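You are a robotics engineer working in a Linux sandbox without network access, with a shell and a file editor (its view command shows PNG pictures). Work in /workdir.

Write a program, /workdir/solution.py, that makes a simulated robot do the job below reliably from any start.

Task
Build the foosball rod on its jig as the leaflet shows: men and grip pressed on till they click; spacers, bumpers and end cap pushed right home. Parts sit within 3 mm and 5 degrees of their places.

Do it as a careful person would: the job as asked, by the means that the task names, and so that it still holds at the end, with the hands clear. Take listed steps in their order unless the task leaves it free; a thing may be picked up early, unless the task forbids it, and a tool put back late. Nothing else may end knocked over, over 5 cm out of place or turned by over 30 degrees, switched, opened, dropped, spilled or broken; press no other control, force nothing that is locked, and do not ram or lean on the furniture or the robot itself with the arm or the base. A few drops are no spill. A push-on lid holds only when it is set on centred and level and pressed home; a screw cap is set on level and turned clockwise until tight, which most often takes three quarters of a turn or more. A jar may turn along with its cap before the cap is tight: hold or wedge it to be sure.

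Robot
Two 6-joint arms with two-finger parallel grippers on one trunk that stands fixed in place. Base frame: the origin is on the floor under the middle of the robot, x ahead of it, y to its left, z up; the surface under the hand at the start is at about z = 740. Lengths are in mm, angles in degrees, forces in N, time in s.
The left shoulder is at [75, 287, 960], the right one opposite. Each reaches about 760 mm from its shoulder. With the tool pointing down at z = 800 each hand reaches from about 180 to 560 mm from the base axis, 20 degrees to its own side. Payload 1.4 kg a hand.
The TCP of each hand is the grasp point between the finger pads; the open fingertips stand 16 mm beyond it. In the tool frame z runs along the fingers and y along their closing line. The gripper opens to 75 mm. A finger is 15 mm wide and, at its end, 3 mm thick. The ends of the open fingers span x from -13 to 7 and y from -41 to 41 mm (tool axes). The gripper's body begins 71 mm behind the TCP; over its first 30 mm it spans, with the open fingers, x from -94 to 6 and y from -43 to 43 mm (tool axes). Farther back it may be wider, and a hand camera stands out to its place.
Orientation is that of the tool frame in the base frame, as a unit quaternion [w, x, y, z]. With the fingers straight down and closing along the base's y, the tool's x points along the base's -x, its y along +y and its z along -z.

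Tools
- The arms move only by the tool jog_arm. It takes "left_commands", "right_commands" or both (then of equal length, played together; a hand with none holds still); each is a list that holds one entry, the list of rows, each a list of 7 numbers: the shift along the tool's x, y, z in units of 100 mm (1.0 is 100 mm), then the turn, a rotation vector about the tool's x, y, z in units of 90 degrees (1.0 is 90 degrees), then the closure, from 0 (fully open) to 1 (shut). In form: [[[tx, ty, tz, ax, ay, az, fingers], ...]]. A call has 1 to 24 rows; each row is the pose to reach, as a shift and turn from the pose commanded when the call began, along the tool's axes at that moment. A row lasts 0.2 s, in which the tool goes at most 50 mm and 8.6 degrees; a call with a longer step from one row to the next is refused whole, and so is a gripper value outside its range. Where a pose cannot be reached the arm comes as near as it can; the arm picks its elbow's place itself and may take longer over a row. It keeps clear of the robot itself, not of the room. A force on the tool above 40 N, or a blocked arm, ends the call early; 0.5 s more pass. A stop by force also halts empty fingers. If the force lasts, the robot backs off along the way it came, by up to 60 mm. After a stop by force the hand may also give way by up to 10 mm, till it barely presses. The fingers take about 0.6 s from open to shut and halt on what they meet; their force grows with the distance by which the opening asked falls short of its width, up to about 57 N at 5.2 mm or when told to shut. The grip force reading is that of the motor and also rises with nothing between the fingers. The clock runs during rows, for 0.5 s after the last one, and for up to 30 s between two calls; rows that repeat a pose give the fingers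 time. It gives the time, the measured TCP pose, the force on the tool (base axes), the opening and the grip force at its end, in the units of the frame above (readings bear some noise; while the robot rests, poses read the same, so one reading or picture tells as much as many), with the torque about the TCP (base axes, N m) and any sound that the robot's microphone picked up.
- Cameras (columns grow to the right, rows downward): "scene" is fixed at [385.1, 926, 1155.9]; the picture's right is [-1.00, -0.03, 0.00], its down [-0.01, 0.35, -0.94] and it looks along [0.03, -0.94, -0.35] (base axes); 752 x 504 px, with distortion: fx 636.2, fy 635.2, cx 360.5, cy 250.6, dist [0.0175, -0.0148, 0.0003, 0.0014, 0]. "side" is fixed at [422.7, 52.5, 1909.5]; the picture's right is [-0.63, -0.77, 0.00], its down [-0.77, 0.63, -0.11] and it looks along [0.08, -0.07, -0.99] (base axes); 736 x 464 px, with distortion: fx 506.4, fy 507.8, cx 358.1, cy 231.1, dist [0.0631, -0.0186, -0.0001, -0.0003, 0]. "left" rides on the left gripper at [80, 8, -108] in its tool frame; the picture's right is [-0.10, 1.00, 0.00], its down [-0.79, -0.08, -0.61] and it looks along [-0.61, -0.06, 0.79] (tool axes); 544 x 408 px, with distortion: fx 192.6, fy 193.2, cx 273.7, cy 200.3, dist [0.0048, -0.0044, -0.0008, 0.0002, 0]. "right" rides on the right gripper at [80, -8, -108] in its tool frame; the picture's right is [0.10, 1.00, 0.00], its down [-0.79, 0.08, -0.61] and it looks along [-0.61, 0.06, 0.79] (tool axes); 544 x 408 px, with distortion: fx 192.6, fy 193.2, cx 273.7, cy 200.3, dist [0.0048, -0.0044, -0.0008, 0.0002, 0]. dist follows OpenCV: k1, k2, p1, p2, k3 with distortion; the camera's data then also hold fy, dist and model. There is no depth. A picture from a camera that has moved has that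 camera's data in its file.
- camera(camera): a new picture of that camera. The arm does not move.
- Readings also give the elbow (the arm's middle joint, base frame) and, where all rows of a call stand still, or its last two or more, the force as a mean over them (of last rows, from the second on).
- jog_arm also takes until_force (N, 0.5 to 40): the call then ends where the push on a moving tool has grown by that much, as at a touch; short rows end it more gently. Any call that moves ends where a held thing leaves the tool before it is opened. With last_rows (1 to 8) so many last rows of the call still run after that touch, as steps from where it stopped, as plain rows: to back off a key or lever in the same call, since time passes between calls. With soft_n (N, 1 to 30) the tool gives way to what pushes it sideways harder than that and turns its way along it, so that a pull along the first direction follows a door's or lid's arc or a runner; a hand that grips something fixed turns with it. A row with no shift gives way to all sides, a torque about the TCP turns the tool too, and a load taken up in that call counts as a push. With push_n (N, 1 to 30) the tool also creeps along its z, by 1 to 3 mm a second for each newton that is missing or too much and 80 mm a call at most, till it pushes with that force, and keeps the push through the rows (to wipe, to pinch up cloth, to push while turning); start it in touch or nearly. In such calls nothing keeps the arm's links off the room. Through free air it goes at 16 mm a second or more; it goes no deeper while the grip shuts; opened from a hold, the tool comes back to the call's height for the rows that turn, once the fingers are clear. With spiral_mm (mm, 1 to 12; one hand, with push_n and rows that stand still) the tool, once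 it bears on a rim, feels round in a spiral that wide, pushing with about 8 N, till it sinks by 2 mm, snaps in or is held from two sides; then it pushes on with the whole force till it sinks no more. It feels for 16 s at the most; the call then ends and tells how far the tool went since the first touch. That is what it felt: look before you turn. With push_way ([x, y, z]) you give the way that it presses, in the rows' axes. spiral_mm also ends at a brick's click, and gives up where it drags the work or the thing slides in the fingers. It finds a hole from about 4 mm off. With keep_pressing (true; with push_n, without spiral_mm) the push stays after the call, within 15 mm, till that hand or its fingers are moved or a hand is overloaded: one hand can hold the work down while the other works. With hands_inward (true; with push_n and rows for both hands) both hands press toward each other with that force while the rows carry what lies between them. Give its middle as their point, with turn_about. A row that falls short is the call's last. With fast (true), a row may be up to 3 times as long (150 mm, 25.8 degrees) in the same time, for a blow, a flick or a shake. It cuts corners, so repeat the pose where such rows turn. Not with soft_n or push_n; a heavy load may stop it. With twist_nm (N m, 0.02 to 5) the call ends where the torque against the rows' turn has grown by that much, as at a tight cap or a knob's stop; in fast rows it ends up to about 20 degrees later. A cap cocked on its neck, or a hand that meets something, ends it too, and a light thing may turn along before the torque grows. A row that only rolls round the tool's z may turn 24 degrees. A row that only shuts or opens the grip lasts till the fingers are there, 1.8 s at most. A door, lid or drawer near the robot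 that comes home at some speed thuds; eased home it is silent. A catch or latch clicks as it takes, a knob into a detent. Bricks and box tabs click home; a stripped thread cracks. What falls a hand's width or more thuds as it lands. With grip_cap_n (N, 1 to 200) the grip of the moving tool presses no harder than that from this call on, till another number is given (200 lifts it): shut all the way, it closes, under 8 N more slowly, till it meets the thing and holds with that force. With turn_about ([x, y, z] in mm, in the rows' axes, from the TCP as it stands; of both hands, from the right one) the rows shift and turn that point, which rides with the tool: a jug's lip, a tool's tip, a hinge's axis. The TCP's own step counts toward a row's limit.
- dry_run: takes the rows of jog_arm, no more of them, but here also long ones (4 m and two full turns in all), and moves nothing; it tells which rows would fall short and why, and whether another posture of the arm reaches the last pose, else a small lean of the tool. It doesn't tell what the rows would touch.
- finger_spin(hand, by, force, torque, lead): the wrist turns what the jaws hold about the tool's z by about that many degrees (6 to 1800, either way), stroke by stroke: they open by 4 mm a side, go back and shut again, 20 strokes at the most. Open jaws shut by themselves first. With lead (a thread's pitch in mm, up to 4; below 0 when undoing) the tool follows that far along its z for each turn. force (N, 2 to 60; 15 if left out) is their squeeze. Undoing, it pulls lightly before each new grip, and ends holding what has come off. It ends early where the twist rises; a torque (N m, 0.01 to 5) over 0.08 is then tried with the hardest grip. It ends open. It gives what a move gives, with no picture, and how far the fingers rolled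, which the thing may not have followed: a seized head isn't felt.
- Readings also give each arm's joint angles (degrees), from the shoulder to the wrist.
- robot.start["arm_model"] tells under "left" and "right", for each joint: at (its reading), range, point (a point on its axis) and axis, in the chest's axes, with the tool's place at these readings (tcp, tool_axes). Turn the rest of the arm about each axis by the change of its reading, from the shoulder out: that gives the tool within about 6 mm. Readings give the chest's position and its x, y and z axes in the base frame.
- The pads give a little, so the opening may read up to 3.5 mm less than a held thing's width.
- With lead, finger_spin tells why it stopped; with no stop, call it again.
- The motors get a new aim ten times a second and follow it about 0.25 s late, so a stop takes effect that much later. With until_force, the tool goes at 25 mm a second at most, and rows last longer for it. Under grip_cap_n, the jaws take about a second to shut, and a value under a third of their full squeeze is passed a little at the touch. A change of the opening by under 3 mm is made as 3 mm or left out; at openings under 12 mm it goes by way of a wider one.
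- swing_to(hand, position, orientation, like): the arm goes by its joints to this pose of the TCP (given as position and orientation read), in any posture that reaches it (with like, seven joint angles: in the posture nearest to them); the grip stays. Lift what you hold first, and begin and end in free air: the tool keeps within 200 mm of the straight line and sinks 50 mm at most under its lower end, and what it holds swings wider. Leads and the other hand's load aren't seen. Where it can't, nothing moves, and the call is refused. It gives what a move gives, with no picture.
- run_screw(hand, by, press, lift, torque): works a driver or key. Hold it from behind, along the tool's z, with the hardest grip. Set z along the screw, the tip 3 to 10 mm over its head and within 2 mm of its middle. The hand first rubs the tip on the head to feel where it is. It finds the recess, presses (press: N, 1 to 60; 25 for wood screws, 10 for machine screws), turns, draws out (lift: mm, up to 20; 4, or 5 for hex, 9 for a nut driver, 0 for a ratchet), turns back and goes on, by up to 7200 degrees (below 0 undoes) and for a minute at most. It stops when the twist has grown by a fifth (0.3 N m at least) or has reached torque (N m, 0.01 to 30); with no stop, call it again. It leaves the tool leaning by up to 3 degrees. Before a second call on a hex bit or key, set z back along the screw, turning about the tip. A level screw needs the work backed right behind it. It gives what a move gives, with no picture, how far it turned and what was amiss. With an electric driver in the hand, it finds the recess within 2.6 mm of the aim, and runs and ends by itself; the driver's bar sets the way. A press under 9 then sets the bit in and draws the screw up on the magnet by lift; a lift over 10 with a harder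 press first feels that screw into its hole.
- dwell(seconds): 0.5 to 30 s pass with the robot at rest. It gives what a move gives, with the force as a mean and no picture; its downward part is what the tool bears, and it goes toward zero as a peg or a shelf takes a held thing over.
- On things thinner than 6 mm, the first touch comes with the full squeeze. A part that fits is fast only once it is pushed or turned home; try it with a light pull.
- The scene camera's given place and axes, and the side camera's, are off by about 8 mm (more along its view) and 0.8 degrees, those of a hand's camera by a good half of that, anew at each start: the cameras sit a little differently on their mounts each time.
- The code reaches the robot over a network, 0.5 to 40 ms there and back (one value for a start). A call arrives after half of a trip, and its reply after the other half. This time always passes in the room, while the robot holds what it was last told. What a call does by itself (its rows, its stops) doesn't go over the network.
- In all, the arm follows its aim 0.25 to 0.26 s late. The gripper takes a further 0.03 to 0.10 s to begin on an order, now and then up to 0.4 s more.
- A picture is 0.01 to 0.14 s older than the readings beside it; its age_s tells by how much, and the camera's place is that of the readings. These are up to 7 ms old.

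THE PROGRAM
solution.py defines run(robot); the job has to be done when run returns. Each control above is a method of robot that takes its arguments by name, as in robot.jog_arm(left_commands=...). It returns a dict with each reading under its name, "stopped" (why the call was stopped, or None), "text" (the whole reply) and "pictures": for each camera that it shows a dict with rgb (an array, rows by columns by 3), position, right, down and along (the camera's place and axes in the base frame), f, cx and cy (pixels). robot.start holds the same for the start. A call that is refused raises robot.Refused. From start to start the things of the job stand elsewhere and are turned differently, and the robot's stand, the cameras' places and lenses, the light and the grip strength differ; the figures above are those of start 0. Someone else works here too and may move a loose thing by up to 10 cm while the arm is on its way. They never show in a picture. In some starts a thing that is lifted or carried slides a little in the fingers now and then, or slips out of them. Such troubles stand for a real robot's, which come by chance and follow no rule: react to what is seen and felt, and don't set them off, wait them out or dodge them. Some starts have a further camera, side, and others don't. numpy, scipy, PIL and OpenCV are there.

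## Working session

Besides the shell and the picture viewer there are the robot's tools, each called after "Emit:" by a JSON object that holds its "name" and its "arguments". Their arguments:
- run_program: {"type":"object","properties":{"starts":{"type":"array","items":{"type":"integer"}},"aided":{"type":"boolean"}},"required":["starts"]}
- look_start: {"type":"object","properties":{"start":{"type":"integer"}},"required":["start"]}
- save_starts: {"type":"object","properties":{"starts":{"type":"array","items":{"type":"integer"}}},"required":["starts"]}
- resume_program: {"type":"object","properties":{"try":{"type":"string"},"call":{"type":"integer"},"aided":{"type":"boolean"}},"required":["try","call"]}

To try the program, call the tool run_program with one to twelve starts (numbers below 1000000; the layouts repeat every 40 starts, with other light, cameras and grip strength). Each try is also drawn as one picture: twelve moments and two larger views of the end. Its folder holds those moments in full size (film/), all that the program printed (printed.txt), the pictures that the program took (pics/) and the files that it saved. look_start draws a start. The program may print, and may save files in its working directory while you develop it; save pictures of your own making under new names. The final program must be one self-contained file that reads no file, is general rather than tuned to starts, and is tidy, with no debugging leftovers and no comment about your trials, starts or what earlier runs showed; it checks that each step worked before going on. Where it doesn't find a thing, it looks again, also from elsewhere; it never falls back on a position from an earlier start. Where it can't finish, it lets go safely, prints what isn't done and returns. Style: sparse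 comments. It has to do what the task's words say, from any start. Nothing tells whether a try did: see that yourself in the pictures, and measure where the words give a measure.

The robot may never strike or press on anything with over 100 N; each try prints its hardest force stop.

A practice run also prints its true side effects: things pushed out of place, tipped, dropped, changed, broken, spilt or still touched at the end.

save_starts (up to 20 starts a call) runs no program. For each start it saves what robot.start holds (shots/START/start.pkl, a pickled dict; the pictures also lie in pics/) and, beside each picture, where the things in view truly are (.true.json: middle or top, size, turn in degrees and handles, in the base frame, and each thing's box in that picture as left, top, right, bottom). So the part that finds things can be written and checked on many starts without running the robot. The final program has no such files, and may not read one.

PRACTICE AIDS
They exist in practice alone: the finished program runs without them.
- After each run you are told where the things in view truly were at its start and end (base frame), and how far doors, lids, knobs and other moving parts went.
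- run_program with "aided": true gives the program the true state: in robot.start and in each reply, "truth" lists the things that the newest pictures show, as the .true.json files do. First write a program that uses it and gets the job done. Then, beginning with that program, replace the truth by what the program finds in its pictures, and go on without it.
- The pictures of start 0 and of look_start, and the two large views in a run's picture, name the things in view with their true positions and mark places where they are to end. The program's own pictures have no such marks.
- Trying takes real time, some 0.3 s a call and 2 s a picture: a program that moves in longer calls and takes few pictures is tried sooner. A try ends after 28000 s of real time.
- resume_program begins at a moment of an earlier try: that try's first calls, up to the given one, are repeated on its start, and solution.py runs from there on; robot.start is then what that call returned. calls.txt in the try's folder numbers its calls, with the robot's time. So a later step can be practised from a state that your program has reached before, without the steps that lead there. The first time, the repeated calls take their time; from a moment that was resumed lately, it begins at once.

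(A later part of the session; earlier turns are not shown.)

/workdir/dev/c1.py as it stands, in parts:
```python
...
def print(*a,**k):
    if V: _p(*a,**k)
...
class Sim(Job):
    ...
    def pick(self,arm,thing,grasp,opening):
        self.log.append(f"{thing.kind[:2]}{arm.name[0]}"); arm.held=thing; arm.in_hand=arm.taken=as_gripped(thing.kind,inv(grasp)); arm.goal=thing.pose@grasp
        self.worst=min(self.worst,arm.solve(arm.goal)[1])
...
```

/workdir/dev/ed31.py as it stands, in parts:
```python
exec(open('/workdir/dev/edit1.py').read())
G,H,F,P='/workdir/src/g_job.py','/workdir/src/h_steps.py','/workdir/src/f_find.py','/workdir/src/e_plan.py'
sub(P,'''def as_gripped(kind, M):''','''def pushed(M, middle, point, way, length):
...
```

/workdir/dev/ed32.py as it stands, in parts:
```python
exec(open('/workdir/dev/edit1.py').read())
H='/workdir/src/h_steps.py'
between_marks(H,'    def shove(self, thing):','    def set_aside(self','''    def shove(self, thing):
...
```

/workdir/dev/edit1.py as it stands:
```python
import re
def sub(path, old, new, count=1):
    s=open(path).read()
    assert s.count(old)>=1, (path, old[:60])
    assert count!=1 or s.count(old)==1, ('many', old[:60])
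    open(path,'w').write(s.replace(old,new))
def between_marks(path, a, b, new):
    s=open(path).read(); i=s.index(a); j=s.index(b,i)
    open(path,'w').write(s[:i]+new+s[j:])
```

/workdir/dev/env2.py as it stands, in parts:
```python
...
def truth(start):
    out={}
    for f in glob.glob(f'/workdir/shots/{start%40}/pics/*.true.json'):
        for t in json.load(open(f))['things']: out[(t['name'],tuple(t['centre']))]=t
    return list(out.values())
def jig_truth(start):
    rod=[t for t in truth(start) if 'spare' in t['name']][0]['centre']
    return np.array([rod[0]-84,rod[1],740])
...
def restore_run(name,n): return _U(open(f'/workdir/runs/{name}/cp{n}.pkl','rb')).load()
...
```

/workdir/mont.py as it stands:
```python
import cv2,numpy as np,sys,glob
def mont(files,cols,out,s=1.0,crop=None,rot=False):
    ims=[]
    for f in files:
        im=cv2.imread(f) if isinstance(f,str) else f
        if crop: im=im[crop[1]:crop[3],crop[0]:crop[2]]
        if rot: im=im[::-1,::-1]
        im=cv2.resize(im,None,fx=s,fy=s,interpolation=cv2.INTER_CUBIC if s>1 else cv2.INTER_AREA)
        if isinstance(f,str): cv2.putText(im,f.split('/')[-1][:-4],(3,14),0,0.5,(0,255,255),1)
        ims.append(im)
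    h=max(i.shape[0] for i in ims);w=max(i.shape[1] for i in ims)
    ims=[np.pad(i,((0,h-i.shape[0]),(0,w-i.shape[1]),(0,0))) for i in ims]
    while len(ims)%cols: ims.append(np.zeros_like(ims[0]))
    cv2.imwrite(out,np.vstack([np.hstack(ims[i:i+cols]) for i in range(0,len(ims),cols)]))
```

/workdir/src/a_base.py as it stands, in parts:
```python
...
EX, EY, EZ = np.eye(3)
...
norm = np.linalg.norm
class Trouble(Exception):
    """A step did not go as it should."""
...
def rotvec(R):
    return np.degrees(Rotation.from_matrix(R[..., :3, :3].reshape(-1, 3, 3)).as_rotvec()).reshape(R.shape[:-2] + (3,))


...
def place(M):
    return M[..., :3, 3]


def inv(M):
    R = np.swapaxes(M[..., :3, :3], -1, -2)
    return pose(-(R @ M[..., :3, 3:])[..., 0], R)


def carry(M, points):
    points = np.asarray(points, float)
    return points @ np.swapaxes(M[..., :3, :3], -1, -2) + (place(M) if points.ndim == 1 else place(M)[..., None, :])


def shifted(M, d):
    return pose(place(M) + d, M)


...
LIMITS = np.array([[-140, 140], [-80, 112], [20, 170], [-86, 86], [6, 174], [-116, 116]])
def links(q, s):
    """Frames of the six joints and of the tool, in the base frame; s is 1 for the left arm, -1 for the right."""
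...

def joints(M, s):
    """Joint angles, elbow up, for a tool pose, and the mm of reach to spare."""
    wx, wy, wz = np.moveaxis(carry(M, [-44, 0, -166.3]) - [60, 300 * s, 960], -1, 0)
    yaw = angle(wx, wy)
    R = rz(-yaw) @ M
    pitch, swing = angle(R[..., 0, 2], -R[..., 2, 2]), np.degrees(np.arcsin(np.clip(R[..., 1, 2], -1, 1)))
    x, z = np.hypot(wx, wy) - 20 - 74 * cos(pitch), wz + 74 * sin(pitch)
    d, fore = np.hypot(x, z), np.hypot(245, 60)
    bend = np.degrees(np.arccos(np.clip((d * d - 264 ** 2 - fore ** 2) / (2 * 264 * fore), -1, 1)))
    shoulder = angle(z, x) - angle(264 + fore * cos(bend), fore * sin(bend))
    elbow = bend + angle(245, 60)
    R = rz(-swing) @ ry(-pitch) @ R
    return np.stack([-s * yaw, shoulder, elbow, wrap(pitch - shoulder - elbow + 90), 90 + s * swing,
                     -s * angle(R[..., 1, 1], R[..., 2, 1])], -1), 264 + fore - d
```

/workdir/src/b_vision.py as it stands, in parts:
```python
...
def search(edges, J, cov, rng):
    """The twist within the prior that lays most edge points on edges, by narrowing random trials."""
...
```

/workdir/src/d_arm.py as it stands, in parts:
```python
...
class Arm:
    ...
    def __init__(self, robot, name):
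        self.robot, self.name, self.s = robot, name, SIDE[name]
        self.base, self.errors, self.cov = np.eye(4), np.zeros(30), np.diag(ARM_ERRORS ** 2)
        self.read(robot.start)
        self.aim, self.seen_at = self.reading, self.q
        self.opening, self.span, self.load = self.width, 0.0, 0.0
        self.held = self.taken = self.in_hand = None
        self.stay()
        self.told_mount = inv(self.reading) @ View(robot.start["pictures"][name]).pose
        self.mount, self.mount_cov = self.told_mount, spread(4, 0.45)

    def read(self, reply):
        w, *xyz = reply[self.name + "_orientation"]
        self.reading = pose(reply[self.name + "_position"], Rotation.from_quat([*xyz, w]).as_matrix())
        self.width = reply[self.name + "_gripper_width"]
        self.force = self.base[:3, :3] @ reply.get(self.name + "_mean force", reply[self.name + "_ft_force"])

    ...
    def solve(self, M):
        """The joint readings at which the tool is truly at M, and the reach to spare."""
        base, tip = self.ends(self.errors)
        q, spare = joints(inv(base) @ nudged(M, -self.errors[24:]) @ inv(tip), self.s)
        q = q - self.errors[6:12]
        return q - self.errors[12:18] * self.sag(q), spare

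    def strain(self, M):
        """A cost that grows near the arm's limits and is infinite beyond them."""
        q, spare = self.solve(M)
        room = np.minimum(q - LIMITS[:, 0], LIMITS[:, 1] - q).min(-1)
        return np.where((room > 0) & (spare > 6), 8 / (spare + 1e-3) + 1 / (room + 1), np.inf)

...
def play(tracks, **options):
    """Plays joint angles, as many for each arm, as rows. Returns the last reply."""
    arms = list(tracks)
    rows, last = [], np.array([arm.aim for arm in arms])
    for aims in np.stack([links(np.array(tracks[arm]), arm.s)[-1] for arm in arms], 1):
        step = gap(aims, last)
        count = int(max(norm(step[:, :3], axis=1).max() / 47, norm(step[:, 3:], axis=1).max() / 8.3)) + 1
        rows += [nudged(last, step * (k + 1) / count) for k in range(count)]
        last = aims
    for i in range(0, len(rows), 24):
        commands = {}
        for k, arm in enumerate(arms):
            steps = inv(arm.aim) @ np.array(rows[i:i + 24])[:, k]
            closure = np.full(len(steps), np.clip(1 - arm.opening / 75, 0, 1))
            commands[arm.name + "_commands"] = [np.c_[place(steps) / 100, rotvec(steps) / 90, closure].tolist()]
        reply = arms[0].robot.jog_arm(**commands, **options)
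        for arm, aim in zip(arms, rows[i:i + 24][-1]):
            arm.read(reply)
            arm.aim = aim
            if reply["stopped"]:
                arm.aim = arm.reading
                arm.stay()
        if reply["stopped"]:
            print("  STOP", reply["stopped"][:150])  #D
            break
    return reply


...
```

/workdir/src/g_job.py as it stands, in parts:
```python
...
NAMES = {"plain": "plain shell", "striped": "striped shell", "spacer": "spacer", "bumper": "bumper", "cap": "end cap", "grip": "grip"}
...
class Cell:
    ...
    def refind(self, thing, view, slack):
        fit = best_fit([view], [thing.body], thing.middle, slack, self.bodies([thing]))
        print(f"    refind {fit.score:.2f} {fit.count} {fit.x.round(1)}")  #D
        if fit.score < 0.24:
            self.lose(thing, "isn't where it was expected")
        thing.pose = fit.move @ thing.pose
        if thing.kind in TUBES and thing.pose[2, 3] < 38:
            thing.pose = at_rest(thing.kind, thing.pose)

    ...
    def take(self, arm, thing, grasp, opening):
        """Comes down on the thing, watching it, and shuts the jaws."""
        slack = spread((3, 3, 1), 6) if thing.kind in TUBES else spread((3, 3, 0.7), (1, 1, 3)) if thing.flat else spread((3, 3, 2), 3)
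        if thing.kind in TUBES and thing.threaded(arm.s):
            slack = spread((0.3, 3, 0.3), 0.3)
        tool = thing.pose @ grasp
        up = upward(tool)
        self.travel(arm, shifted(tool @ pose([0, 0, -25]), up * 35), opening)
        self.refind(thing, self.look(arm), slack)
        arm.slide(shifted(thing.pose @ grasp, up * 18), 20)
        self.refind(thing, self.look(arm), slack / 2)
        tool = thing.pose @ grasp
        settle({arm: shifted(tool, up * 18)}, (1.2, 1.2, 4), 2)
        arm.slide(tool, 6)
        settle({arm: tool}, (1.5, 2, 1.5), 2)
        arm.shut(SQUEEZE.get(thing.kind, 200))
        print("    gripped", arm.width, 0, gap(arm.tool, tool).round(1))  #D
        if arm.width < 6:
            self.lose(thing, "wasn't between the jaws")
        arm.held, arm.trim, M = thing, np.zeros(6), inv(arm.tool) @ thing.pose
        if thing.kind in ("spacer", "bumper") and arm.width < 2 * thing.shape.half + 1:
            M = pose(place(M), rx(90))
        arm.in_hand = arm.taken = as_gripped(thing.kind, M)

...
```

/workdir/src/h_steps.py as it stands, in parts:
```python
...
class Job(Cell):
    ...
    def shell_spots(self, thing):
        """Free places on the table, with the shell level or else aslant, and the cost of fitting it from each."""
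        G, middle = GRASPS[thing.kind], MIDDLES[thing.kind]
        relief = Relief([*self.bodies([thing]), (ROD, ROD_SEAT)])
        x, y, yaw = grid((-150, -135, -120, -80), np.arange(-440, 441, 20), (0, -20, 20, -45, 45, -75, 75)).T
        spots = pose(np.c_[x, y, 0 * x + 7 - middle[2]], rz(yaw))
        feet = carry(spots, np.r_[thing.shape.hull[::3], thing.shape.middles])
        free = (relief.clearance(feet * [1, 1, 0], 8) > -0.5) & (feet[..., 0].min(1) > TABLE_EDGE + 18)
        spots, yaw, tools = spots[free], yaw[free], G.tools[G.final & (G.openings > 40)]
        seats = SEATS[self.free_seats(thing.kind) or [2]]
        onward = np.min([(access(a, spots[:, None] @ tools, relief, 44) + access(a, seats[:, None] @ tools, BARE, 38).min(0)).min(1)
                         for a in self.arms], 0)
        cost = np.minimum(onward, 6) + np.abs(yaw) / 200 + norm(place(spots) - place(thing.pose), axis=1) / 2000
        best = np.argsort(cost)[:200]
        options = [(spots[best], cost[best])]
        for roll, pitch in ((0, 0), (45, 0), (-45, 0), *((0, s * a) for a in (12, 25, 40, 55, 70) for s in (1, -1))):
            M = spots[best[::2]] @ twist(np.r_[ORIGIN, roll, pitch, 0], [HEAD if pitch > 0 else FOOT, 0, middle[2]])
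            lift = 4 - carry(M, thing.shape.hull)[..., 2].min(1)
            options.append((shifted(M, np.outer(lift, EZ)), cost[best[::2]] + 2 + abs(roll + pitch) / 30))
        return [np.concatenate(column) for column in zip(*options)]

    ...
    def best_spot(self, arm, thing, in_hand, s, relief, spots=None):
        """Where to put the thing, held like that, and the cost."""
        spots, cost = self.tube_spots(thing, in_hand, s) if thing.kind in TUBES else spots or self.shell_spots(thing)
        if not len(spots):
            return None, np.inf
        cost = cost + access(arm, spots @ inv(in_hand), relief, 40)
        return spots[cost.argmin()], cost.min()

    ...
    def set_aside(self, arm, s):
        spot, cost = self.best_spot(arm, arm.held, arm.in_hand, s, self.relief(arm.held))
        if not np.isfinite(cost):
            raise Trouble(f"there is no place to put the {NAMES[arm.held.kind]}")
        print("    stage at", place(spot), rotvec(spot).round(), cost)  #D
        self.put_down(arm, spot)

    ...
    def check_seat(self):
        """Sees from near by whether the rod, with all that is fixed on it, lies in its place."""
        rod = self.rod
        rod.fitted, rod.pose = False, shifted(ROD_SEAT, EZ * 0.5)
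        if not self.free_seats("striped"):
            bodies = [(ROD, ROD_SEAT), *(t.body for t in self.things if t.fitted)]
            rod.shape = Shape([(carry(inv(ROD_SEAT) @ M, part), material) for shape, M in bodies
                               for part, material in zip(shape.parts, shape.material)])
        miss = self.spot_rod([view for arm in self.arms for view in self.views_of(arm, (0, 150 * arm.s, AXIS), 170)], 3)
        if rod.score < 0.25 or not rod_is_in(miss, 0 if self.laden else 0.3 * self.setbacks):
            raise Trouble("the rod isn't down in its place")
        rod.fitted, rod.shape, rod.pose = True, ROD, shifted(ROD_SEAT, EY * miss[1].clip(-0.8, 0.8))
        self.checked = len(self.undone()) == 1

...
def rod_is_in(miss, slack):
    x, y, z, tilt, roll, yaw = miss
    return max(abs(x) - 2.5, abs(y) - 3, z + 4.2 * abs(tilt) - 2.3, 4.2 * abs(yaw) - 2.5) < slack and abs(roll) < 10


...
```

```bash
cd /workdir; cat src/c_shapes.py; for d in runs/02[3-9]_* runs/03[0-2]_*; do python3 - "$d" <<'E'
import sys,re,os
d=sys.argv[1]
if not os.path.exists(d+'/log.txt'): sys.exit()
L=open(d+'/log.txt').read().split('\n')
out=[];state=0
for i,l in enumerate(L):
    if 'drawn' in l: state=1
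    if state and re.search(r'   rod 0\.\d\d',l):
        nxt=L[i+1]
        if nxt.startswith(('==','Trouble')):
            m=re.search(r'rod (0\.\d\d).*pins (\S+) (\S+) (\S+) at (.*)',l); out.append(f"{m.group(1)} {m.group(5)} {'BAD' if nxt.startswith('Tr') else ''}")
        state=0
for o in out: print(d[5:],o)
E
done
```

```text
# ---------------------------------------------------------------- the things, in the jig's frame
# Its origin is on the table under the middle nest; x points to the men's heads and y along the rod.

TABLE_EDGE = -246
NESTS = np.arange(-240.0, 241, 120)
AXIS = 47.4
ROD_END = 465.0
ROD_REST = pose([84, 0, 30])
ENDS = {"left": "cap", "right": "grip"}
HOMES = {"spacer": 260, "bumper": 275, "cap": 456, "grip": 441.5}
CRADLES = {"spacer": (-185, 365, 28.6), "bumper": (-185, 420, 29), "cap": (-121, 395, 28.2), "grip": (-121, 395, 30.6)}


def jig_shape():
    parts = [box(-85.1, 49.1, -279.8, 279.8, 0, 11.1), box(74.3, 93.7, -288, 288, 0, 4)]
    screws = [(x, y, 11.4) for x in (-70.4, 34.4) for y in (-180, 180)]
    for y in NESTS:
        nest = [box(-21.2, 19.1, -14.9, 14.9, 11, 33.4), box(-72, -60.3, -10.9, 10.9, 11, 40.2),
                box(-24.1, -21.2, -19, 19, 11, 36.5), box(19.1, 21.9, -19, 19, 11, 36.5)]
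        nest += [box(*x, s * 16.2, s * 19, 11, 36.5) for x in ((-21.2, -12.7), (12.1, 19.1)) for s in (-1, 1)]
        parts += [p + [0, y, 0] for p in nest]
    for s in (-1, 1):
        parts.append(box(-197.3, -110.6, s * 350.3, s * 439.8, 0, 3.3))
        screws += [(-155.4, s * y, 3.6) for y in (365, 425)]
        for t in (-1, 1):
            parts += [box(84 + t * 7.7, 84 + t * 19.4, s * 288, s * 312, 0, 30.4),
                      box(-185 + t * 8, -185 + t * 10.5, s * 356.5, s * 373.5, 3.3, 17.6),
                      box(-185 + t * 8, -185 + t * 10.5, s * 406.3, s * 433.7, 3.3, 17.6),
                      box(-121 + t * 7, -121 + t * 9.5, 379, 411, 3.3, 17.6) if s > 0 else
                      box(-121 + t * 7.5, -121 + t * 10, -438.5, -351, 3.3, 16.3)]
    return Shape([(p, WOOD) for p in parts], [(circle(3.3, 0, 12) + at, EZ, STEEL) for at in screws])


def rod_shape():
    parts = [(carry(rx(-90), cylinder(7.95, y, y + 155)), STEEL) for y in np.arange(-ROD_END, ROD_END, 155)]
    pin = np.r_[cylinder(2, -10.5, 10.5, 12), cylinder(0.8, -12.5, 12.5, 12)]
    return Shape(parts + [(pin + [0, y, 0], BLACK) for y in NESTS])


def shell_shape(striped):
    """Half a man, lying as it is fitted, with its origin where the rod's axis will pass."""
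    arc = [(8.27 * cos(a), -8.27 * sin(a)) for a in (0, 30, 60, 90)]
    sections = []
    for s, end in ((-1, -20.05), (1, 18.2)):
        sections.append([(end, 0), (s * 8.27, 0), (s * 8.27, -14), (end, -14)])
        sections += [[(s * x0, z0), (s * x1, z1), (s * x1, -14), (s * x0, -14)] for (x0, z0), (x1, z1) in zip(arc, arc[1:])]
    parts = [np.array([(x, y, z) for x, z in section for y in (-15.07, 15.07)]) for section in sections]
    head = np.vstack([circle(cos(e), -sin(e), 20) for e in (0, 22, 45, 67)] + [-EZ])
    parts += [np.r_[grid([-20.05], (-11.8, 11.8), (-8.8, 0)), grid([-55.6], (-7.4, 7.4), (-5.5, 0))],
              box(-75.8, -55.6, -10.8, 10.8, -6.3, 0), box(18.2, 24, -5.1, 5.1, -4.6, 0), head * [10.7, 10.7, 8.5] + [29.9, 0, 0]]
    marks = [(circle(2.5, -8, 12), EZ, BLACK), (circle(2.5, -14, 12)[::-1], -EZ, BLACK)]
    if striped:
        marks += [(grid(x, (-13.9, 13.9), [-14])[[0, 1, 3, 2]], -EZ, WHITE) for x in ((-15.2, -7.6), (6.75, 14.4))]
    M = rx(180 * striped)
    return Shape([(carry(M, p), RED) for p in parts], [(carry(M, p), carry(M, n), m) for p, n, m in marks])


def tube_shape(radius, half, material, bore=0, back=0.0, front=0.0, squash=1.0):
    """A ring or sleeve with its mouth toward z, chamfered at the back and the front and squashed along its y."""
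    outer = np.array([circle(radius - back, -half), circle(radius, back - half), circle(radius, half - front), circle(radius - front, half)])
    inner = cylinder(bore, -half, half).reshape(2, 24, 3)
    parts = [np.r_[outer[:, np.arange(k, k + 3) % 24].reshape(-1, 3), inner[:, [k, (k + 2) % 24]].reshape(-1, 3)]
             for k in range(0, 24, 2)] if bore else [outer.reshape(-1, 3)]
    shape = Shape([(p * [1, squash, 1], material) for p in parts])
    shape.radius, shape.half, shape.bore = radius, half, bore
    return shape


JIG, ROD = jig_shape(), rod_shape()
TUBES = {"spacer": (13.5, 5, WHITE, 8.5), "bumper": (13.6, 10, BLACK, 8.3, 1.2, 1.2),
         "cap": (12.4, 13, BLACK, 0, 2.2), "grip": (16.1, 57, BLACK, 0, 3.5)}
SHAPES = {"rod": ROD, "plain": shell_shape(False), "striped": shell_shape(True), **{k: tube_shape(*v) for k, v in TUBES.items()}}
FOOT, HEAD = -75.8, 40.6
MIDDLES = {"plain": np.array([-17.6, 0, -7]), "striped": np.array([-17.6, 0, 7])}

# Sections of a finger in the tool's frame: z, x of its back edge, thickness.
SECTIONS = np.array([[16, -6.2, 1.7], [-13, -27.2, 7], [-48, -48, 21.6]])


def finger_shape(s):
    cuts = [np.array([(7, 0.2, z), (x, 0.2, z), (7, t, z), (x, t if z > 0 else t / 2, z)]) * [1, s, 1] for z, x, t in SECTIONS]
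    return Shape([(np.r_[a, b], FINGER) for a, b in zip(cuts, cuts[1:])])


FINGERS = {s: finger_shape(s) for s in (-1, 1)}
SLIDER = Shape([(box(-70, 7, -14, 14, -75, -48), FINGER)])
PALM = Shape([(box(-94, 7, -43, 43, -101, -65), FINGER)])


def hand_bodies(M, width):
    """The two fingers, then the rest of the gripper."""
    return ([(FINGERS[s], M @ pose([0, s * width / 2, 0])) for s in (-1, 1)]
            + [(SLIDER, M @ pose([0, s * (width / 2 + 13.5), 0])) for s in (-1, 1)] + [(PALM, M)])
026_start1 0.40 [-0.  -0.   0.3  0.1 -0.   0.2] 
026_start16 0.40 [-1.  -0.5  0.5 -0.1 -0.  -0.2] 
026_start30 0.46 [ 0.8 -0.5  0.8 -0.1 -0.   0. ] 
026_start31 0.42 [ 0.8 -1.   0.6 -0.2  0.  -0.2] 
026_start32 0.37 [-0.6 -1.  -0.1 -0.1 -0.  -0.1] 
026_start34 0.36 [-1.2  0.5  0.7  0.  -0.   0.1] 
026_start35 0.34 [-1.7 -1.   0.7  0.2 -0.   0.2] 
026_start37 0.44 [ 2.1 -1.   0.2  0.  -0.   0.1] 
026_start6 0.35 [-0.9 -1.   0.2 -0.1 -0.  -0.1] 
026_start7 0.32 [-0.1 -1.  -0.5  0.  -0.  -0.1] 
027_start38 0.38 [ 0.  -1.   1.   0.2 -0.   0.3] 
027_start39 0.40 [ 2.  -1.  -0.8  0.  -0.   0.1] 
027_start40 0.38 [-1.6 -0.5  1.3 -0.2 -0.  -0.2] 
027_start45 0.36 [-1.  -0.5  0.2  0.1 -0.   0.1] 
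027_start48 0.48 [ 1.5  0.5  0.8 -0.  -0.   0. ] 
027_start52 0.49 [ 0.7 -1.   1.6 -0.1 -0.  -0.1] 
027_start53 0.32 [-2.4 -1.   1.3  0.  -0.   0.1] 
027_start57 0.38 [ 1.5 -1.  -0.1  0.  -0.   0.1] 
027_start59 0.37 [-1.4 -1.   0.4 -0.2  0.  -0.3] 
027_start60 0.38 [ 0.7 -1.  -1.  -0.1 -0.  -0.2] 
027_start61 0.47 [ 1.2 -1.   1.2  0.   0.   0. ] 
027_start73 0.41 [-1.1  0.   0.1 -0.  -0.  -0.1] 
031_start53 0.40 [-0.8 -0.4  1.3 -0.3 -0.6  0.7] 
032_start103 0.46 [ 1.7 -1.  -0.3 -0.4 -0.  -0.2] 
032_start104 0.30 [-0.6  0.  -0.3 -0.1 -0.  -0.1] 
032_start105 0.49 [ 1.9 -0.5 -0.9 -0.5 -0.  -0.3] 
032_start106 0.48 [ 1.2 -1.   0.7 -0.1 -0.  -0.1] 
032_start107 0.44 [ 2.   0.5  0.2 -0.3 -0.  -0.3] 
032_start108 0.50 [ 0.4 -0.5  2.  -0.4 -0.  -0.3] BAD
032_start108 0.51 [ 0.3 -0.5  1.9 -0.6  0.  -0.4] BAD
032_start108 0.49 [ 0.1 -0.5  1.9 -0.4  0.  -0.2] BAD
032_start108 0.47 [ 0.4 -0.5  1.7 -0.4 -0.  -0.3] BAD
032_start108 0.50 [ 0.2 -0.5  1.7 -0.4 -0.  -0.2] 
032_start109 0.41 [-0.4  0.5 -0.2  0.  -0.   0.1] 
032_start116 0.42 [ 2.6 -1.   0.3 -0.2 -0.  -0.2] BAD
032_start116 0.39 [ 2.8 -1.5 -0.3 -0.  -0.  -0. ] 
032_start122 0.38 [-0.4 -1.   0.4 -0.1 -0.  -0.1] 
032_start123 0.27 [-0.9  0.  -0.1  0.1 -0.   0. ] 
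032_start124 0.50 [ 0.7 -0.5  1.6 -0.5 -0.  -0.4] BAD
032_start124 0.48 [-0.1 -0.5  1.8 -0.6  0.  -0.4] BAD
032_start124 0.47 [ 0.2  0.5  1.4 -0.5  0.  -0.3] BAD
032_start124 0.48 [-0.4 -0.5  2.4 -0.5 -0.  -0.3] BAD
032_start124 0.47 [-0.2 -0.5  2.1 -0.5 -0.  -0.3] BAD
032_start124 0.48 [-0.2 -0.5  1.9 -0.5 -0.  -0.4] BAD
032_start124 0.48 [-0.2 -0.5  2.  -0.5 -0.  -0.3] 
```

```bash
cd /workdir; for d in runs/032_*; do echo $d $(grep -E "   rod 0\.[0-9]" $d/log.txt | tail -1 | sed 's/.*rod //'); done; sed -n 1,60p src/f_find.py
```

```text
runs/032_start102
runs/032_start103 0.50 1501 [-0.6 0.6 -0.4 -0.1 -0. -0. ] pins 13.0 -39.0 0.29 at [-0.6 0.6 0.1 -0.1 -0. -0. ]
runs/032_start104 0.42 1475 [-0.6 0.3 -0.4 0.1 0.1 0.2] pins 13.5 -45.0 0.26 at [-0.6 0.3 0.1 0.1 0.1 0.2]
runs/032_start105 0.51 1478 [-0.4 -0.5 -0.5 -0.1 0.1 0.1] pins 13.0 -36.0 0.30 at [-0.4 -0.5 -0. -0.1 0.1 0.1]
runs/032_start106 0.44 1445 [-0.3 0.5 -0.4 -0. -0.1 0.1] pins 13.5 -39.0 0.29 at [-0.3 0.5 0.1 -0. -0.1 0.1]
runs/032_start107 0.46 1500 [-1. 0.4 -0.4 -0. 0.2 0. ] pins 13.5 -21.0 0.29 at [-1. 0.4 0.1 -0. 0.2 0. ]
runs/032_start108 0.51 1431 [-0.2 0.5 -0.5 -0. 0.2 0.1] pins 13.0 -39.0 0.28 at [-0.2 0.5 -0. -0. 0.2 0.1]
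runs/032_start109 0.49 1452 [-0.4 0.2 -0.9 0. 0.4 0.1] pins 13.0 -36.0 0.12 at [-0.4 0.2 -0.4 0. 0.4 0.1]
runs/032_start116 0.41 1458 [-0.3 0.6 -1. -0. 0.4 0.2] pins 13.5 -18.0 0.22 at [-0.3 0.6 -0.5 -0. 0.4 0.2]
runs/032_start122 0.46 1469 [-0.4 0.4 -0.7 -0.1 0.1 0.1] pins 13.0 -27.0 0.23 at [-0.4 0.4 -0.2 -0.1 0.1 0.1]
runs/032_start123 0.38 1465 [-0.4 -0. -0.9 0. 0.5 0.1] pins 11.0 -45.0 0.15 at [-0.4 -0. -0.4 0. 0.5 0.1]
runs/032_start124 0.49 1447 [-0.3 0.5 -0.4 0. 0.2 0.1] pins 13.0 -33.0 0.30 at [-0.3 0.5 0.1 0. 0.2 0.1]


# ---------------------------------------------------------------- finding things

WOOD_COLOUR = np.array([1, 0.81, 0.6], np.float32)


class Thing:
    def __init__(self, kind, M):
        self.kind, self.shape, self.pose = kind, SHAPES[kind], M
        self.fitted, self.score = False, 0.0

    @property
    def body(self):
        return self.shape, self.pose

    @property
    def middle(self):
        return carry(self.pose, MIDDLES.get(self.kind, ORIGIN))

    @property
    def flat(self):
        """Whether a shell lies on the table, the right way up."""
        return self.middle[2] < 9.5 and self.pose[2, 2] > cos(4)

    def threaded(self, s):
        """Whether a tube is on that side of the fitted rod."""
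        x, y, z = place(self.pose)
        return np.hypot(x, z - AXIS) < 5 and 250 < s * y < ROD_END + self.shape.half


def find_jig(view):
    """Poses of the jig in the base frame that suit the view, best first."""
    bodies = [(JIG, np.eye(4)), (ROD, ROD_REST)]
    trials = grid(np.arange(-60, 61, 6), np.arange(-72, 73, 8), (-16, 0, 16), (-2.4, -0.8, 0.8, 2.4))
    found = []
    for x, y in grid((480, 600, 720), (-130, 20, 170)):
        edges = Edges(view, [(s, pose([x, y, 740]) @ M) for s, M in bodies], most=300)
        if len(edges.uv) > 100:
            poses = pose(trials[:, :3] + [x, y, 740], rz(trials[:, 3]))
            score = view.lined_up(view.project(carry(poses, edges.points - [x, y, 740])), edges.across).mean(1)
            found.append((score.max(), poses[score.argmax()]))
    fits = [(Fit([view], [(s, J @ M) for s, M in bodies], place(J), spread((10, 10, 8), (0.8, 0.8, 1)), most=500), J)
            for _, J in sorted(found, key=lambda f: -f[0])[:4]]
    return [fit.move @ J for fit, J in sorted(fits, key=lambda f: -f[0].score)]


def colours(view):
    """How red, white and black each pixel is, from 0 to 1, against the colour of the wood."""
    if not hasattr(view, "masks"):
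        uv = view.project(grid(np.arange(-210, 70, 8), np.arange(-560, 561, 8), [0]))
        u, v = uv[view.inside(uv)].astype(int).T
        rgb = cv2.GaussianBlur(view.rgb.astype(np.float32), (0, 0), 0.6)
        wood = rgb[v, u][view.free[v, u] > 0]
        wood = np.median(wood if len(wood) > 20 else rgb.reshape(-1, 3), 0)
        r, g, b = np.moveaxis(rgb / wood * WOOD_COLOUR, 2, 0)
        # Differences between the channels aren't changed by sheen.
        tan, red, light = (r - b) / 0.4, (r - 1.8 * g + 0.8 * b) / (r - 0.5 * g + 0.1), (r + g + b) / WOOD_COLOUR.sum()
        woody = ((tan > 0.5) & (red < 0.15)).astype(np.float32)
        tan, light = (c * (cv2.blur(woody, (61, 61)) + 0.02) / (cv2.blur(c * woody, (61, 61)) + 0.02) for c in (tan, light))
```

```bash
cd /workdir; cat > /tmp/e.py <<'E'
exec(open('/workdir/dev/edit1.py').read())
sub('src/d_arm.py','''        """A cost that grows near the arm's limits and is infinite beyond them."""
        q, spare = self.solve(M)
        room = np.minimum(q - LIMITS[:, 0], LIMITS[:, 1] - q).min(-1)
''','''        """A cost that grows near the arm's limits and the robot's trunk, and is infinite beyond them."""
        q, spare = self.solve(M)
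        room = np.minimum(np.minimum(q - LIMITS[:, 0], LIMITS[:, 1] - q).min(-1), off_trunk(q, self.s) / 3)
''')
sub('src/a_base.py','''def joints(M, s):''','''def off_trunk(q, s):
    """The mm by which the wrist and the hand's camera stay clear of the beam that bears the arms."""
    frames = links(q, s)
    x, _, z = np.moveaxis(np.stack([place(frames[3]), place(frames[4]), carry(frames[-1], [80, 0, -110])], -2), -1, 0)
    return (np.hypot(np.maximum(x - 169, 0), np.maximum(np.abs(z - 819) - 32, 0)) - [52, 37, 26]).min(-1)


def joints(M, s):''')
sub('src/d_arm.py','''            if reply["stopped"]:
                arm.aim = arm.reading''','''            if reply["stopped"] or "robot's body" in reply["text"] and norm(place(arm.reading) - place(aim)) > 20:
                arm.aim = arm.reading''')
sub('src/g_job.py','''        if fit.score < 0.24:
            self.lose''','''        if fit.count < 12:
            return
        if fit.score < 0.24:
            self.lose''')
sub('src/h_steps.py','(0, -20, 20, -45, 45, -75, 75)).T','np.outer((1, -1), (0, 20, 45, 75, 110, 145, 175)).ravel()[:-1]).T')
sub('src/h_steps.py','''np.outer((1, -1), (0, 20, 45, 75, 110, 145, 175)).ravel()[:-1]).T''','''(0, -20, 20, -45, 45, -75, 75, -110, 110, -145, 145, 180)).T''')
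sub('src/h_steps.py','''        best = np.argsort(cost)[:200]
''','''        order = np.argsort(cost)
        best = np.r_[order[:200], order[200::5]]
''')
sub('src/h_steps.py','''        spot, cost = self.best_spot(arm, arm.held, arm.in_hand, s, self.relief(arm.held))
        if not np.isfinite(cost):
            raise Trouble(f"there is no place to put the {NAMES[arm.held.kind]}")
''','''        """Puts the held thing down in the best place, or if there is none, back where it was taken."""
        relief = self.relief(arm.held)
        spot, cost = self.best_spot(arm, arm.held, arm.in_hand, s, relief)
        if not np.isfinite(cost):
            spot = arm.source @ arm.in_hand
            spot = shifted(spot, EZ * max(0, -carry(spot, arm.held.shape.hull)[:, 2].min()))
            self.setbacks += 1
''')
sub('src/h_steps.py','''        relief = self.relief(arm.held)
        spot, cost = self.best_spot(arm, arm.held, arm.in_hand, s, relief)
''','''        spot, cost = self.best_spot(arm, arm.held, arm.in_hand, s, self.relief(arm.held))
''')
sub('src/g_job.py','''        arm.held, arm.trim, M = thing, np.zeros(6), inv(arm.tool) @ thing.pose
''','''        arm.held, arm.source, arm.trim, M = thing, tool, np.zeros(6), inv(arm.tool) @ thing.pose
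''')
sub('src/d_arm.py','self.held = self.taken = self.in_hand = None','self.held = self.source = self.taken = self.in_hand = None')
sub('src/h_steps.py','''0 if self.laden else 0.3 * self.setbacks):''','''0 if self.laden else 2 + 0.2 * self.setbacks):''')
sub('src/h_steps.py','''    return max(abs(x) - 2.5, abs(y) - 3, z + 4.2 * abs(tilt) - 2.3, 4.2 * abs(yaw) - 2.5) < slack and abs(roll) < 10''','''    return max(abs(x) - 2.5, z + 4.2 * abs(tilt) - 2.3, 4.2 * abs(yaw) - 2.5) < slack and abs(y) < 3 and abs(roll) < 10''')
E
python3 /tmp/e.py; cat > /tmp/a.py <<'E'
exec(open('/workdir/dev/env2.py').read())
Q,Y=pickle.load(open('/tmp/qy.pkl','rb'))
m=off_trunk(Q,1)
for t in (-5,0,5,10,15,20,30): print(t,(m[Y==1]>t).sum(),(m[Y==0]<t).sum())
print(np.c_[Q[(Y==1)&(m>0)],m[(Y==1)&(m>0)]].round())
ex=np.array([[68,51,67,54,127,75],[68,59,54,57,124,75],[65,42,84,53,132,72],[-42,-1,164,-25,44,-33],[-38,-4,165,-28,50,-25],[41,2,149,-5,117,30]],float)
print(off_trunk(ex,1),off_trunk(ex,-1))
job=restore_run('032_start102',160)
arm=job.arms[1]; t=arm.held
t0=time.time()
b=job.best_spot(arm,t,arm.in_hand,-1,job.relief(t)); print(place(b[0]),rotvec(b[0]),b[1],time.time()-t0)
E
python3 /tmp/a.py
```

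```text
-5 14 67
0 11 119
5 11 175
10 10 238
15 7 308
20 7 373
30 7 552
[[ 58.  14. 145.  21. 124. -84.  45.]
 [ 62.  13. 151.  17. 128. -92.  37.]
 [ 77.  38. 106.  37. 135. -47.  46.]
 [ 34.   4. 164.   2. 114. -98.  41.]
 [ 73.  43. 109.  49. 140. -31.   6.]
 [ 42.   4. 155.   3.  90. -93.  67.]
 [ 69.   4. 166. -11. 154. -76.  34.]
 [-66.   6. 160.  18.  29.  79.  37.]
 [-40.  54. 131.  58.  34.  71.  12.]
 [ 76.  48.  97.  28. 134. -61.  12.]
 [ 83.  65.  63.  68. 159. -80.  13.]]
[-5.08 -6.12 -6.82 -9.01 -2.11 -6.04] [-5.08 -6.12 -6.82 -9.01 -2.11 -6.04]
[-135. -300.    0.] [  0.   0. 180.] 7.099969715960126 0.2666616439819336
```

```bash
cd /workdir; cat > /tmp/e.py <<'E'
exec(open('/workdir/dev/edit1.py').read())
between_marks('src/a_base.py','def off_trunk','def joints(M, s)','''def off_trunk(q, s):
    """The mm by which the wrist, the gripper and its camera stay clear of the beam that bears the arms."""
    frames = links(q, s)
    centres = [place(frames[3]), place(frames[4]), carry(frames[-1], [-37, 0, -60]), carry(frames[-1], [80, 0, -110])]
    x, _, z = np.moveaxis(np.stack(centres, -2), -1, 0)
    return (np.hypot(np.maximum(x - 169, 0), np.maximum(np.abs(z - 819) - 32, 0)) - [52, 37, 77, 26]).min(-1)


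''')
E
python3 /tmp/e.py; grep -n -A12 "def off_trunk" src/a_base.py; python3 /tmp/a.py | head -14
sed -i 's/arm.held=thing; arm.in_hand=arm.taken=as_gripped(thing.kind,inv(grasp)); arm.goal=thing.pose@grasp/arm.held=thing; arm.in_hand=arm.taken=as_gripped(thing.kind,inv(grasp)); arm.goal=arm.source=thing.pose@grasp/' dev/c1.py
(OMP_NUM_THREADS=1 python3 dev/c1.py 0 $(seq 0 2 39) > /tmp/p0.txt 2>&1 &) ; OMP_NUM_THREADS=1 timeout 550 python3 dev/c1.py 0 $(seq 1 2 39) > /tmp/p1.txt 2>&1; sort -n /tmp/p0.txt /tmp/p1.txt
```

```text
141:def off_trunk(q, s):
142-    """The mm by which the wrist, the gripper and its camera stay clear of the beam that bears the arms."""
143-    frames = links(q, s)
144-    centres = [place(frames[3]), place(frames[4]), carry(frames[-1], [-37, 0, -60]), carry(frames[-1], [80, 0, -110])]
145-    x, _, z = np.moveaxis(np.stack(centres, -2), -1, 0)
146-    return (np.hypot(np.maximum(x - 169, 0), np.maximum(np.abs(z - 819) - 32, 0)) - [52, 37, 77, 26]).min(-1)
147-
148-
149-def joints(M, s):
150-    """Joint angles, elbow up, for a tool pose, and the mm of reach to spare."""
151-    wx, wy, wz = np.moveaxis(carry(M, [-44, 0, -166.3]) - [60, 300 * s, 960], -1, 0)
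152-    yaw = angle(wx, wy)
153-    R = rz(-yaw) @ M
-5 3 75
0 0 130
5 0 193
10 0 273
15 0 356
20 0 431
30 0 652
[]
[-5.08 -6.12 -6.82 -9.01 -2.11 -6.04] [-5.08 -6.12 -6.82 -9.01 -2.11 -6.04]
[-135. -300.    0.] [  0.   0. 180.] 7.099969715960126 0.25537729263305664
0 595 LOOP the rod 8s spare 70 n=19 stage=3+0 spl1 spr~ spr1 bul1 bur1 cal1 grr3
1 545 LOOP the last check 9s spare 78 n=20 stage=4+0 spl1 spr1 bul1 bur1 cal1 grr2
2 595 LOOP the rod 8s spare 61 n=21 stage=4+0 spl1 spl spr1 bul1 bur~ bur1 cal1 grr3
3 645 LOOP the last check 9s spare 27 n=22 stage=6+0 spl1 spr1 bul1 bur~ bur1 cal1 grr4
4 495 LOOP the rod 7s spare 54 n=17 stage=1+0 spl1 spr1 bul1 bur1 cal1 grr2
5 595 LOOP the last check 7s spare 59 n=18 stage=2+0 spl1 spr1 bul1 bur1 cal1 grr3
6 645 LOOP the rod 9s spare 14 n=21 stage=5+0 spl1 spr1 bul1 bur1 cal1 grr4
7 645 LOOP the last check 8s spare 17 n=20 stage=4+0 spl1 spr1 bul1 bur1 cal1 grr4
8 545 LOOP the last check 8s spare 26 n=20 stage=4+0 spl~ spl1 spr1 bul1 bur1 cal1 grr2
9 645 LOOP the rod 7s spare 29 n=19 stage=3+0 spl1 spr1 bul1 bur2 cal1 grr4
10 645 LOOP the last check 8s spare 13 n=20 stage=4+0 spl1 spr1 bul~ bul1 bur1 cal2 grr3
11 545 LOOP the rod 8s spare 54 n=21 stage=4+0 spl1 spl spr1 bul1 bur1 cal1 grr2
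12 545 LOOP the rod 8s spare 50 n=19 stage=2+0 spl1 SHOVE spr1 bul1 bur1 cal1 grr3
13 595 LOOP the rod 8s spare 42 n=19 stage=3+0 spl1 spr1 bul1 bur1 cal1 grr3
14 545 LOOP the rod 7s spare 53 n=17 stage=1+0 spl1 spr1 bul1 bur1 cal1 grr2
15 595 LOOP the rod 9s spare 75 n=21 stage=5+0 spl1 spr1 bul1 bur1 cal1 grr3
16 595 LOOP the rod 7s spare 75 n=17 stage=1+0 spl1 spr1 bul1 bur1 cal1 grr3
17 645 LOOP the rod 9s spare 18 n=21 stage=5+0 spl1 spr1 bul1 bur2 cal1 grr4
18 645 FAIL the plain shells: the plain shell lies where it can't be taken 3s spare 25 n=6 stage=2+0 
19 645 LOOP the rod 8s spare 37 n=21 stage=5+0 spl1 spr1 bul1 bur~ bur1 cal1 grr4
20 595 LOOP the last check 8s spare 31 n=20 stage=4+0 spl1 spr1 bul1 bur1 cal1 grr3
21 595 LOOP the last check 7s spare 20 n=18 stage=2+0 spl1 spr1 bul~ bul1 bur1 cal1 grr3
22 595 LOOP the rod 8s spare 48 n=21 stage=4+0 spl1 spl spr1 bul~ bul1 bur1 cal1 grr3
23 495 LOOP the last check 7s spare 23 n=18 stage=2+0 spl1 spr1 bul1 bur1 cal1 grr2
24 545 LOOP the last check 8s spare 76 n=20 stage=4+0 spl1 spr1 bul1 bur1 cal1 grr2
25 495 LOOP the last check 7s spare 82 n=20 stage=3+0 spl1 spr1 spr bul1 bur1 cal1 grr2
26 495 LOOP the rod 6s spare 53 n=19 stage=3+0 spl1 spr~ spr1 bul1 bur1 cal1 grr2
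27 545 LOOP the rod 8s spare 66 n=21 stage=4+0 spl1 spr1 bul1 bur1 bur cal1 grr2
28 495 LOOP the last check 8s spare 33 n=20 stage=4+0 spl1 spr1 bul1 bur~ bur1 cal1 grr2
29 645 LOOP the last check 7s spare 25 n=20 stage=4+0 spl2 spr1 bul2 bur1 cal2 grr3
30 545 LOOP the last check 7s spare 36 n=18 stage=2+0 spl1 spr1 bul1 bur1 cal1 grr2
31 545 LOOP the rod 7s spare 70 n=21 stage=4+0 spl1 spr1 bul1 bur1 bur cal1 grr3
32 645 LOOP the rod 7s spare 17 n=21 stage=5+0 spl1 spr1 bul1 bur2 cal1 grr4
33 695 LOOP the last check 8s spare 13 n=22 stage=4+1 SHOVE spl1 spr2 bul~ bul1 bur2 cal2 grr4
34 545 LOOP the rod 7s spare 18 n=19 stage=3+0 spl1 spr1 bul1 bur~ bur1 cal1 grr2
35 595 LOOP the rod 6s spare 18 n=19 stage=3+0 spl1 spr1 bul~ bul1 bur1 cal1 grr3
36 595 LOOP the rod 7s spare 23 n=21 stage=5+0 spl1 spr~ spr1 bul1 bur1 cal1 grr3
37 595 LOOP the last check 6s spare 41 n=18 stage=2+0 spl1 spr1 bul1 bur1 cal1 grr3
38 595 LOOP the last check 8s spare 38 n=20 stage=4+0 spl1 spr1 bul1 bur1 cal1 grr3
39 545 LOOP the rod 6s spare 17 n=19 stage=2+0 spl1 spr1 bul2 bul bur1 cal1 grr2
```

```bash
cd /workdir; cat > /tmp/a.py <<'E'
exec(open('/workdir/dev/env2.py').read())
J=jig_truth(18); print(J)
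for t in truth(18): print(t['name'],np.array(t['centre'])-J,t.get('yaw'),t.get('tilt'))
for n in range(40):
    J=jig_truth(n)
    far=[(t['name'][:5],(np.array(t['centre'])-J)[:2].tolist(),t['yaw']) for t in truth(n) if t['centre'][0]-J[0]>30 and 'spare' not in t['name']]
    if far: print(n,J[:2],far)
E
python3 /tmp/a.py; ls shots/18/pics
```

```text
[645. -80. 740.]
plain man shell [ 46. 319.   8.] 21.0 2
plain man shell [-110.  521.    7.] 50.0 0
plain man shell [-170.  262.    7.] -137.0 0
plain man shell [-151.   89.    7.] -91.0 0
plain man shell [110.  22.   7.] 180.0 0
spare foosball rod [84.  0. 30.] 0.0 90
spacer ring [-185.  365.   29.] 180.0 90
rod bumper [-145.  399.   18.] -1.0 90
rod end cap [-121.  395.   28.] -41.0 90
spacer ring [-185. -365.   29.] 0.0 90
rod bumper [-182. -388.   21.] -91.0 40
striped man shell [-161.  -16.    7.] 103.0 0
striped man shell [-148.  -91.    7.] -79.0 0
striped man shell [-183. -177.    7.] -114.0 0
striped man shell [ -33. -388.    7.] -31.0 0
striped man shell [-201. -306.    7.] 156.0 0
18 [645. -80.] [('plain', [46.0, 319.0], 21.0), ('plain', [110.0, 22.0], 180.0)]
32 [645. -80.] [('plain', [34.0, 463.0], 9.0)]
34 [545. -30.] [('strip', [31.0, -369.0], 1.0)]
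000_left.json
000_left.png
000_left.true.json
000_right.json
000_right.png
000_right.true.json
000_scene.json
000_scene.png
000_scene.true.json
000_side.json
000_side.png
000_side.true.json
```

```bash
cd /workdir; python3 -c "
import cv2,numpy as np
a=cv2.imread('shots/18/pics/000_scene.png');b=cv2.imread('shots/18/pics/000_side.png')
a=cv2.resize(a,None,fx=1.3,fy=1.3);h=a.shape[0]
b=cv2.resize(b,(int(b.shape[1]*h/b.shape[0]),h))
cv2.imwrite('v/a.png',np.hstack([a,b]))"; cat > /tmp/a.py <<'E'
exec(open('/workdir/dev/env2.py').read())
for n in range(40):
    J=jig_truth(n)
    print(n,J[:2],[((np.array(t['centre'])-J)[:2].astype(int).tolist(),t['yaw']) for t in truth(n) if t['centre'][0]-J[0]>-60 and 'spare' not in t['name']])
E
python3 /tmp/a.py
```

```text
0 [595. -30.] [([-4, 407], -125.0), ([-26, -362], 74.0)]
1 [545. 120.] [([-14, 422], 100.0), ([-23, -399], 132.0)]
2 [595. -80.] [([-17, 453], 141.0), ([8, -455], 29.0)]
3 [645. -30.] [([-31, 360], 129.0), ([-37, 518], -64.0), ([6, -440], -21.0)]
4 [495. -80.] [([-2, 393], -156.0)]
5 [595.  20.] [([-3, 388], -40.0), ([-30, -458], 23.0), ([-20, -342], 100.0)]
6 [645. -30.] [([-22, 509], -144.0), ([-3, 333], 81.0), ([-44, -397], 148.0)]
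7 [645. -30.] [([-12, 334], 106.0), ([-37, 491], 153.0), ([19, -416], 176.0)]
8 [545. 120.] [([9, 438], 167.0), ([-9, -391], 129.0)]
9 [645. -80.] [([-8, 414], -11.0), ([22, -345], 81.0)]
10 [645.  70.] [([-16, -404], 35.0)]
11 [545.  20.] [([-50, 323], 112.0), ([-28, 428], 97.0), ([6, -369], 139.0)]
12 [545. -80.] [([-21, 389], -150.0), ([-23, -415], -72.0)]
13 [595. -30.] [([7, -347], -142.0)]
14 [545. 120.] [([-22, 367], 4.0), ([24, -346], 111.0)]
15 [595. -30.] [([-27, 470], 125.0), ([-21, 325], -103.0), ([20, -393], -180.0)]
16 [595.  20.] [([-53, 348], -63.0)]
17 [645. -80.] [([-33, 392], -23.0), ([-20, -359], 53.0)]
18 [645. -80.] [([46, 319], 21.0), ([110, 22], 180.0), ([-33, -388], -31.0)]
19 [645. -30.] [([-14, -378], -152.0)]
20 [595.  70.] [([-55, 423], -174.0), ([-18, -470], -12.0), ([18, -336], -27.0)]
21 [595. -30.] [([-13, -375], 155.0)]
22 [595. 120.] [([-18, 377], 99.0), ([12, -386], 38.0)]
23 [495.  20.] [([-5, 377], -108.0), ([30, -379], -166.0), ([-45, -434], 12.0)]
24 [545.  20.] [([10, -399], 43.0)]
25 [495.  20.] [([-14, 429], 70.0), ([17, -340], 103.0)]
26 [495.  70.] [([-49, 371], -60.0), ([2, -370], -174.0)]
27 [545.  20.] [([-47, 422], 137.0), ([-9, 332], -95.0)]
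28 [495. -80.] [([0, 329], -77.0), ([-41, 483], 45.0), ([-13, -439], 3.0)]
29 [645. 120.] [([-34, 472], -53.0), ([-43, 343], 100.0), ([-8, -416], 141.0)]
30 [545.  70.] [([-59, 409], 2.0), ([28, -366], -13.0)]
31 [545. -80.] [([-9, 342], 101.0), ([-15, -365], -118.0)]
32 [645. -80.] [([34, 463], 9.0), ([-27, -354], -113.0), ([-30, -482], 13.0)]
33 [695. -80.] [([-16, 443], 56.0), ([7, -403], -10.0)]
34 [545. -30.] [([-1, 362], -165.0), ([31, -369], 1.0)]
35 [595.  20.] [([0, 387], -8.0), ([-44, 515], -50.0)]
36 [595. -80.] [([-35, 379], 14.0), ([-12, -382], 64.0)]
37 [595.  20.] [([-13, 385], -61.0), ([-12, -357], 62.0)]
38 [595. -30.] [([22, 416], 17.0), ([29, -345], 95.0)]
39 [545.  70.] [([5, 393], -162.0)]
```

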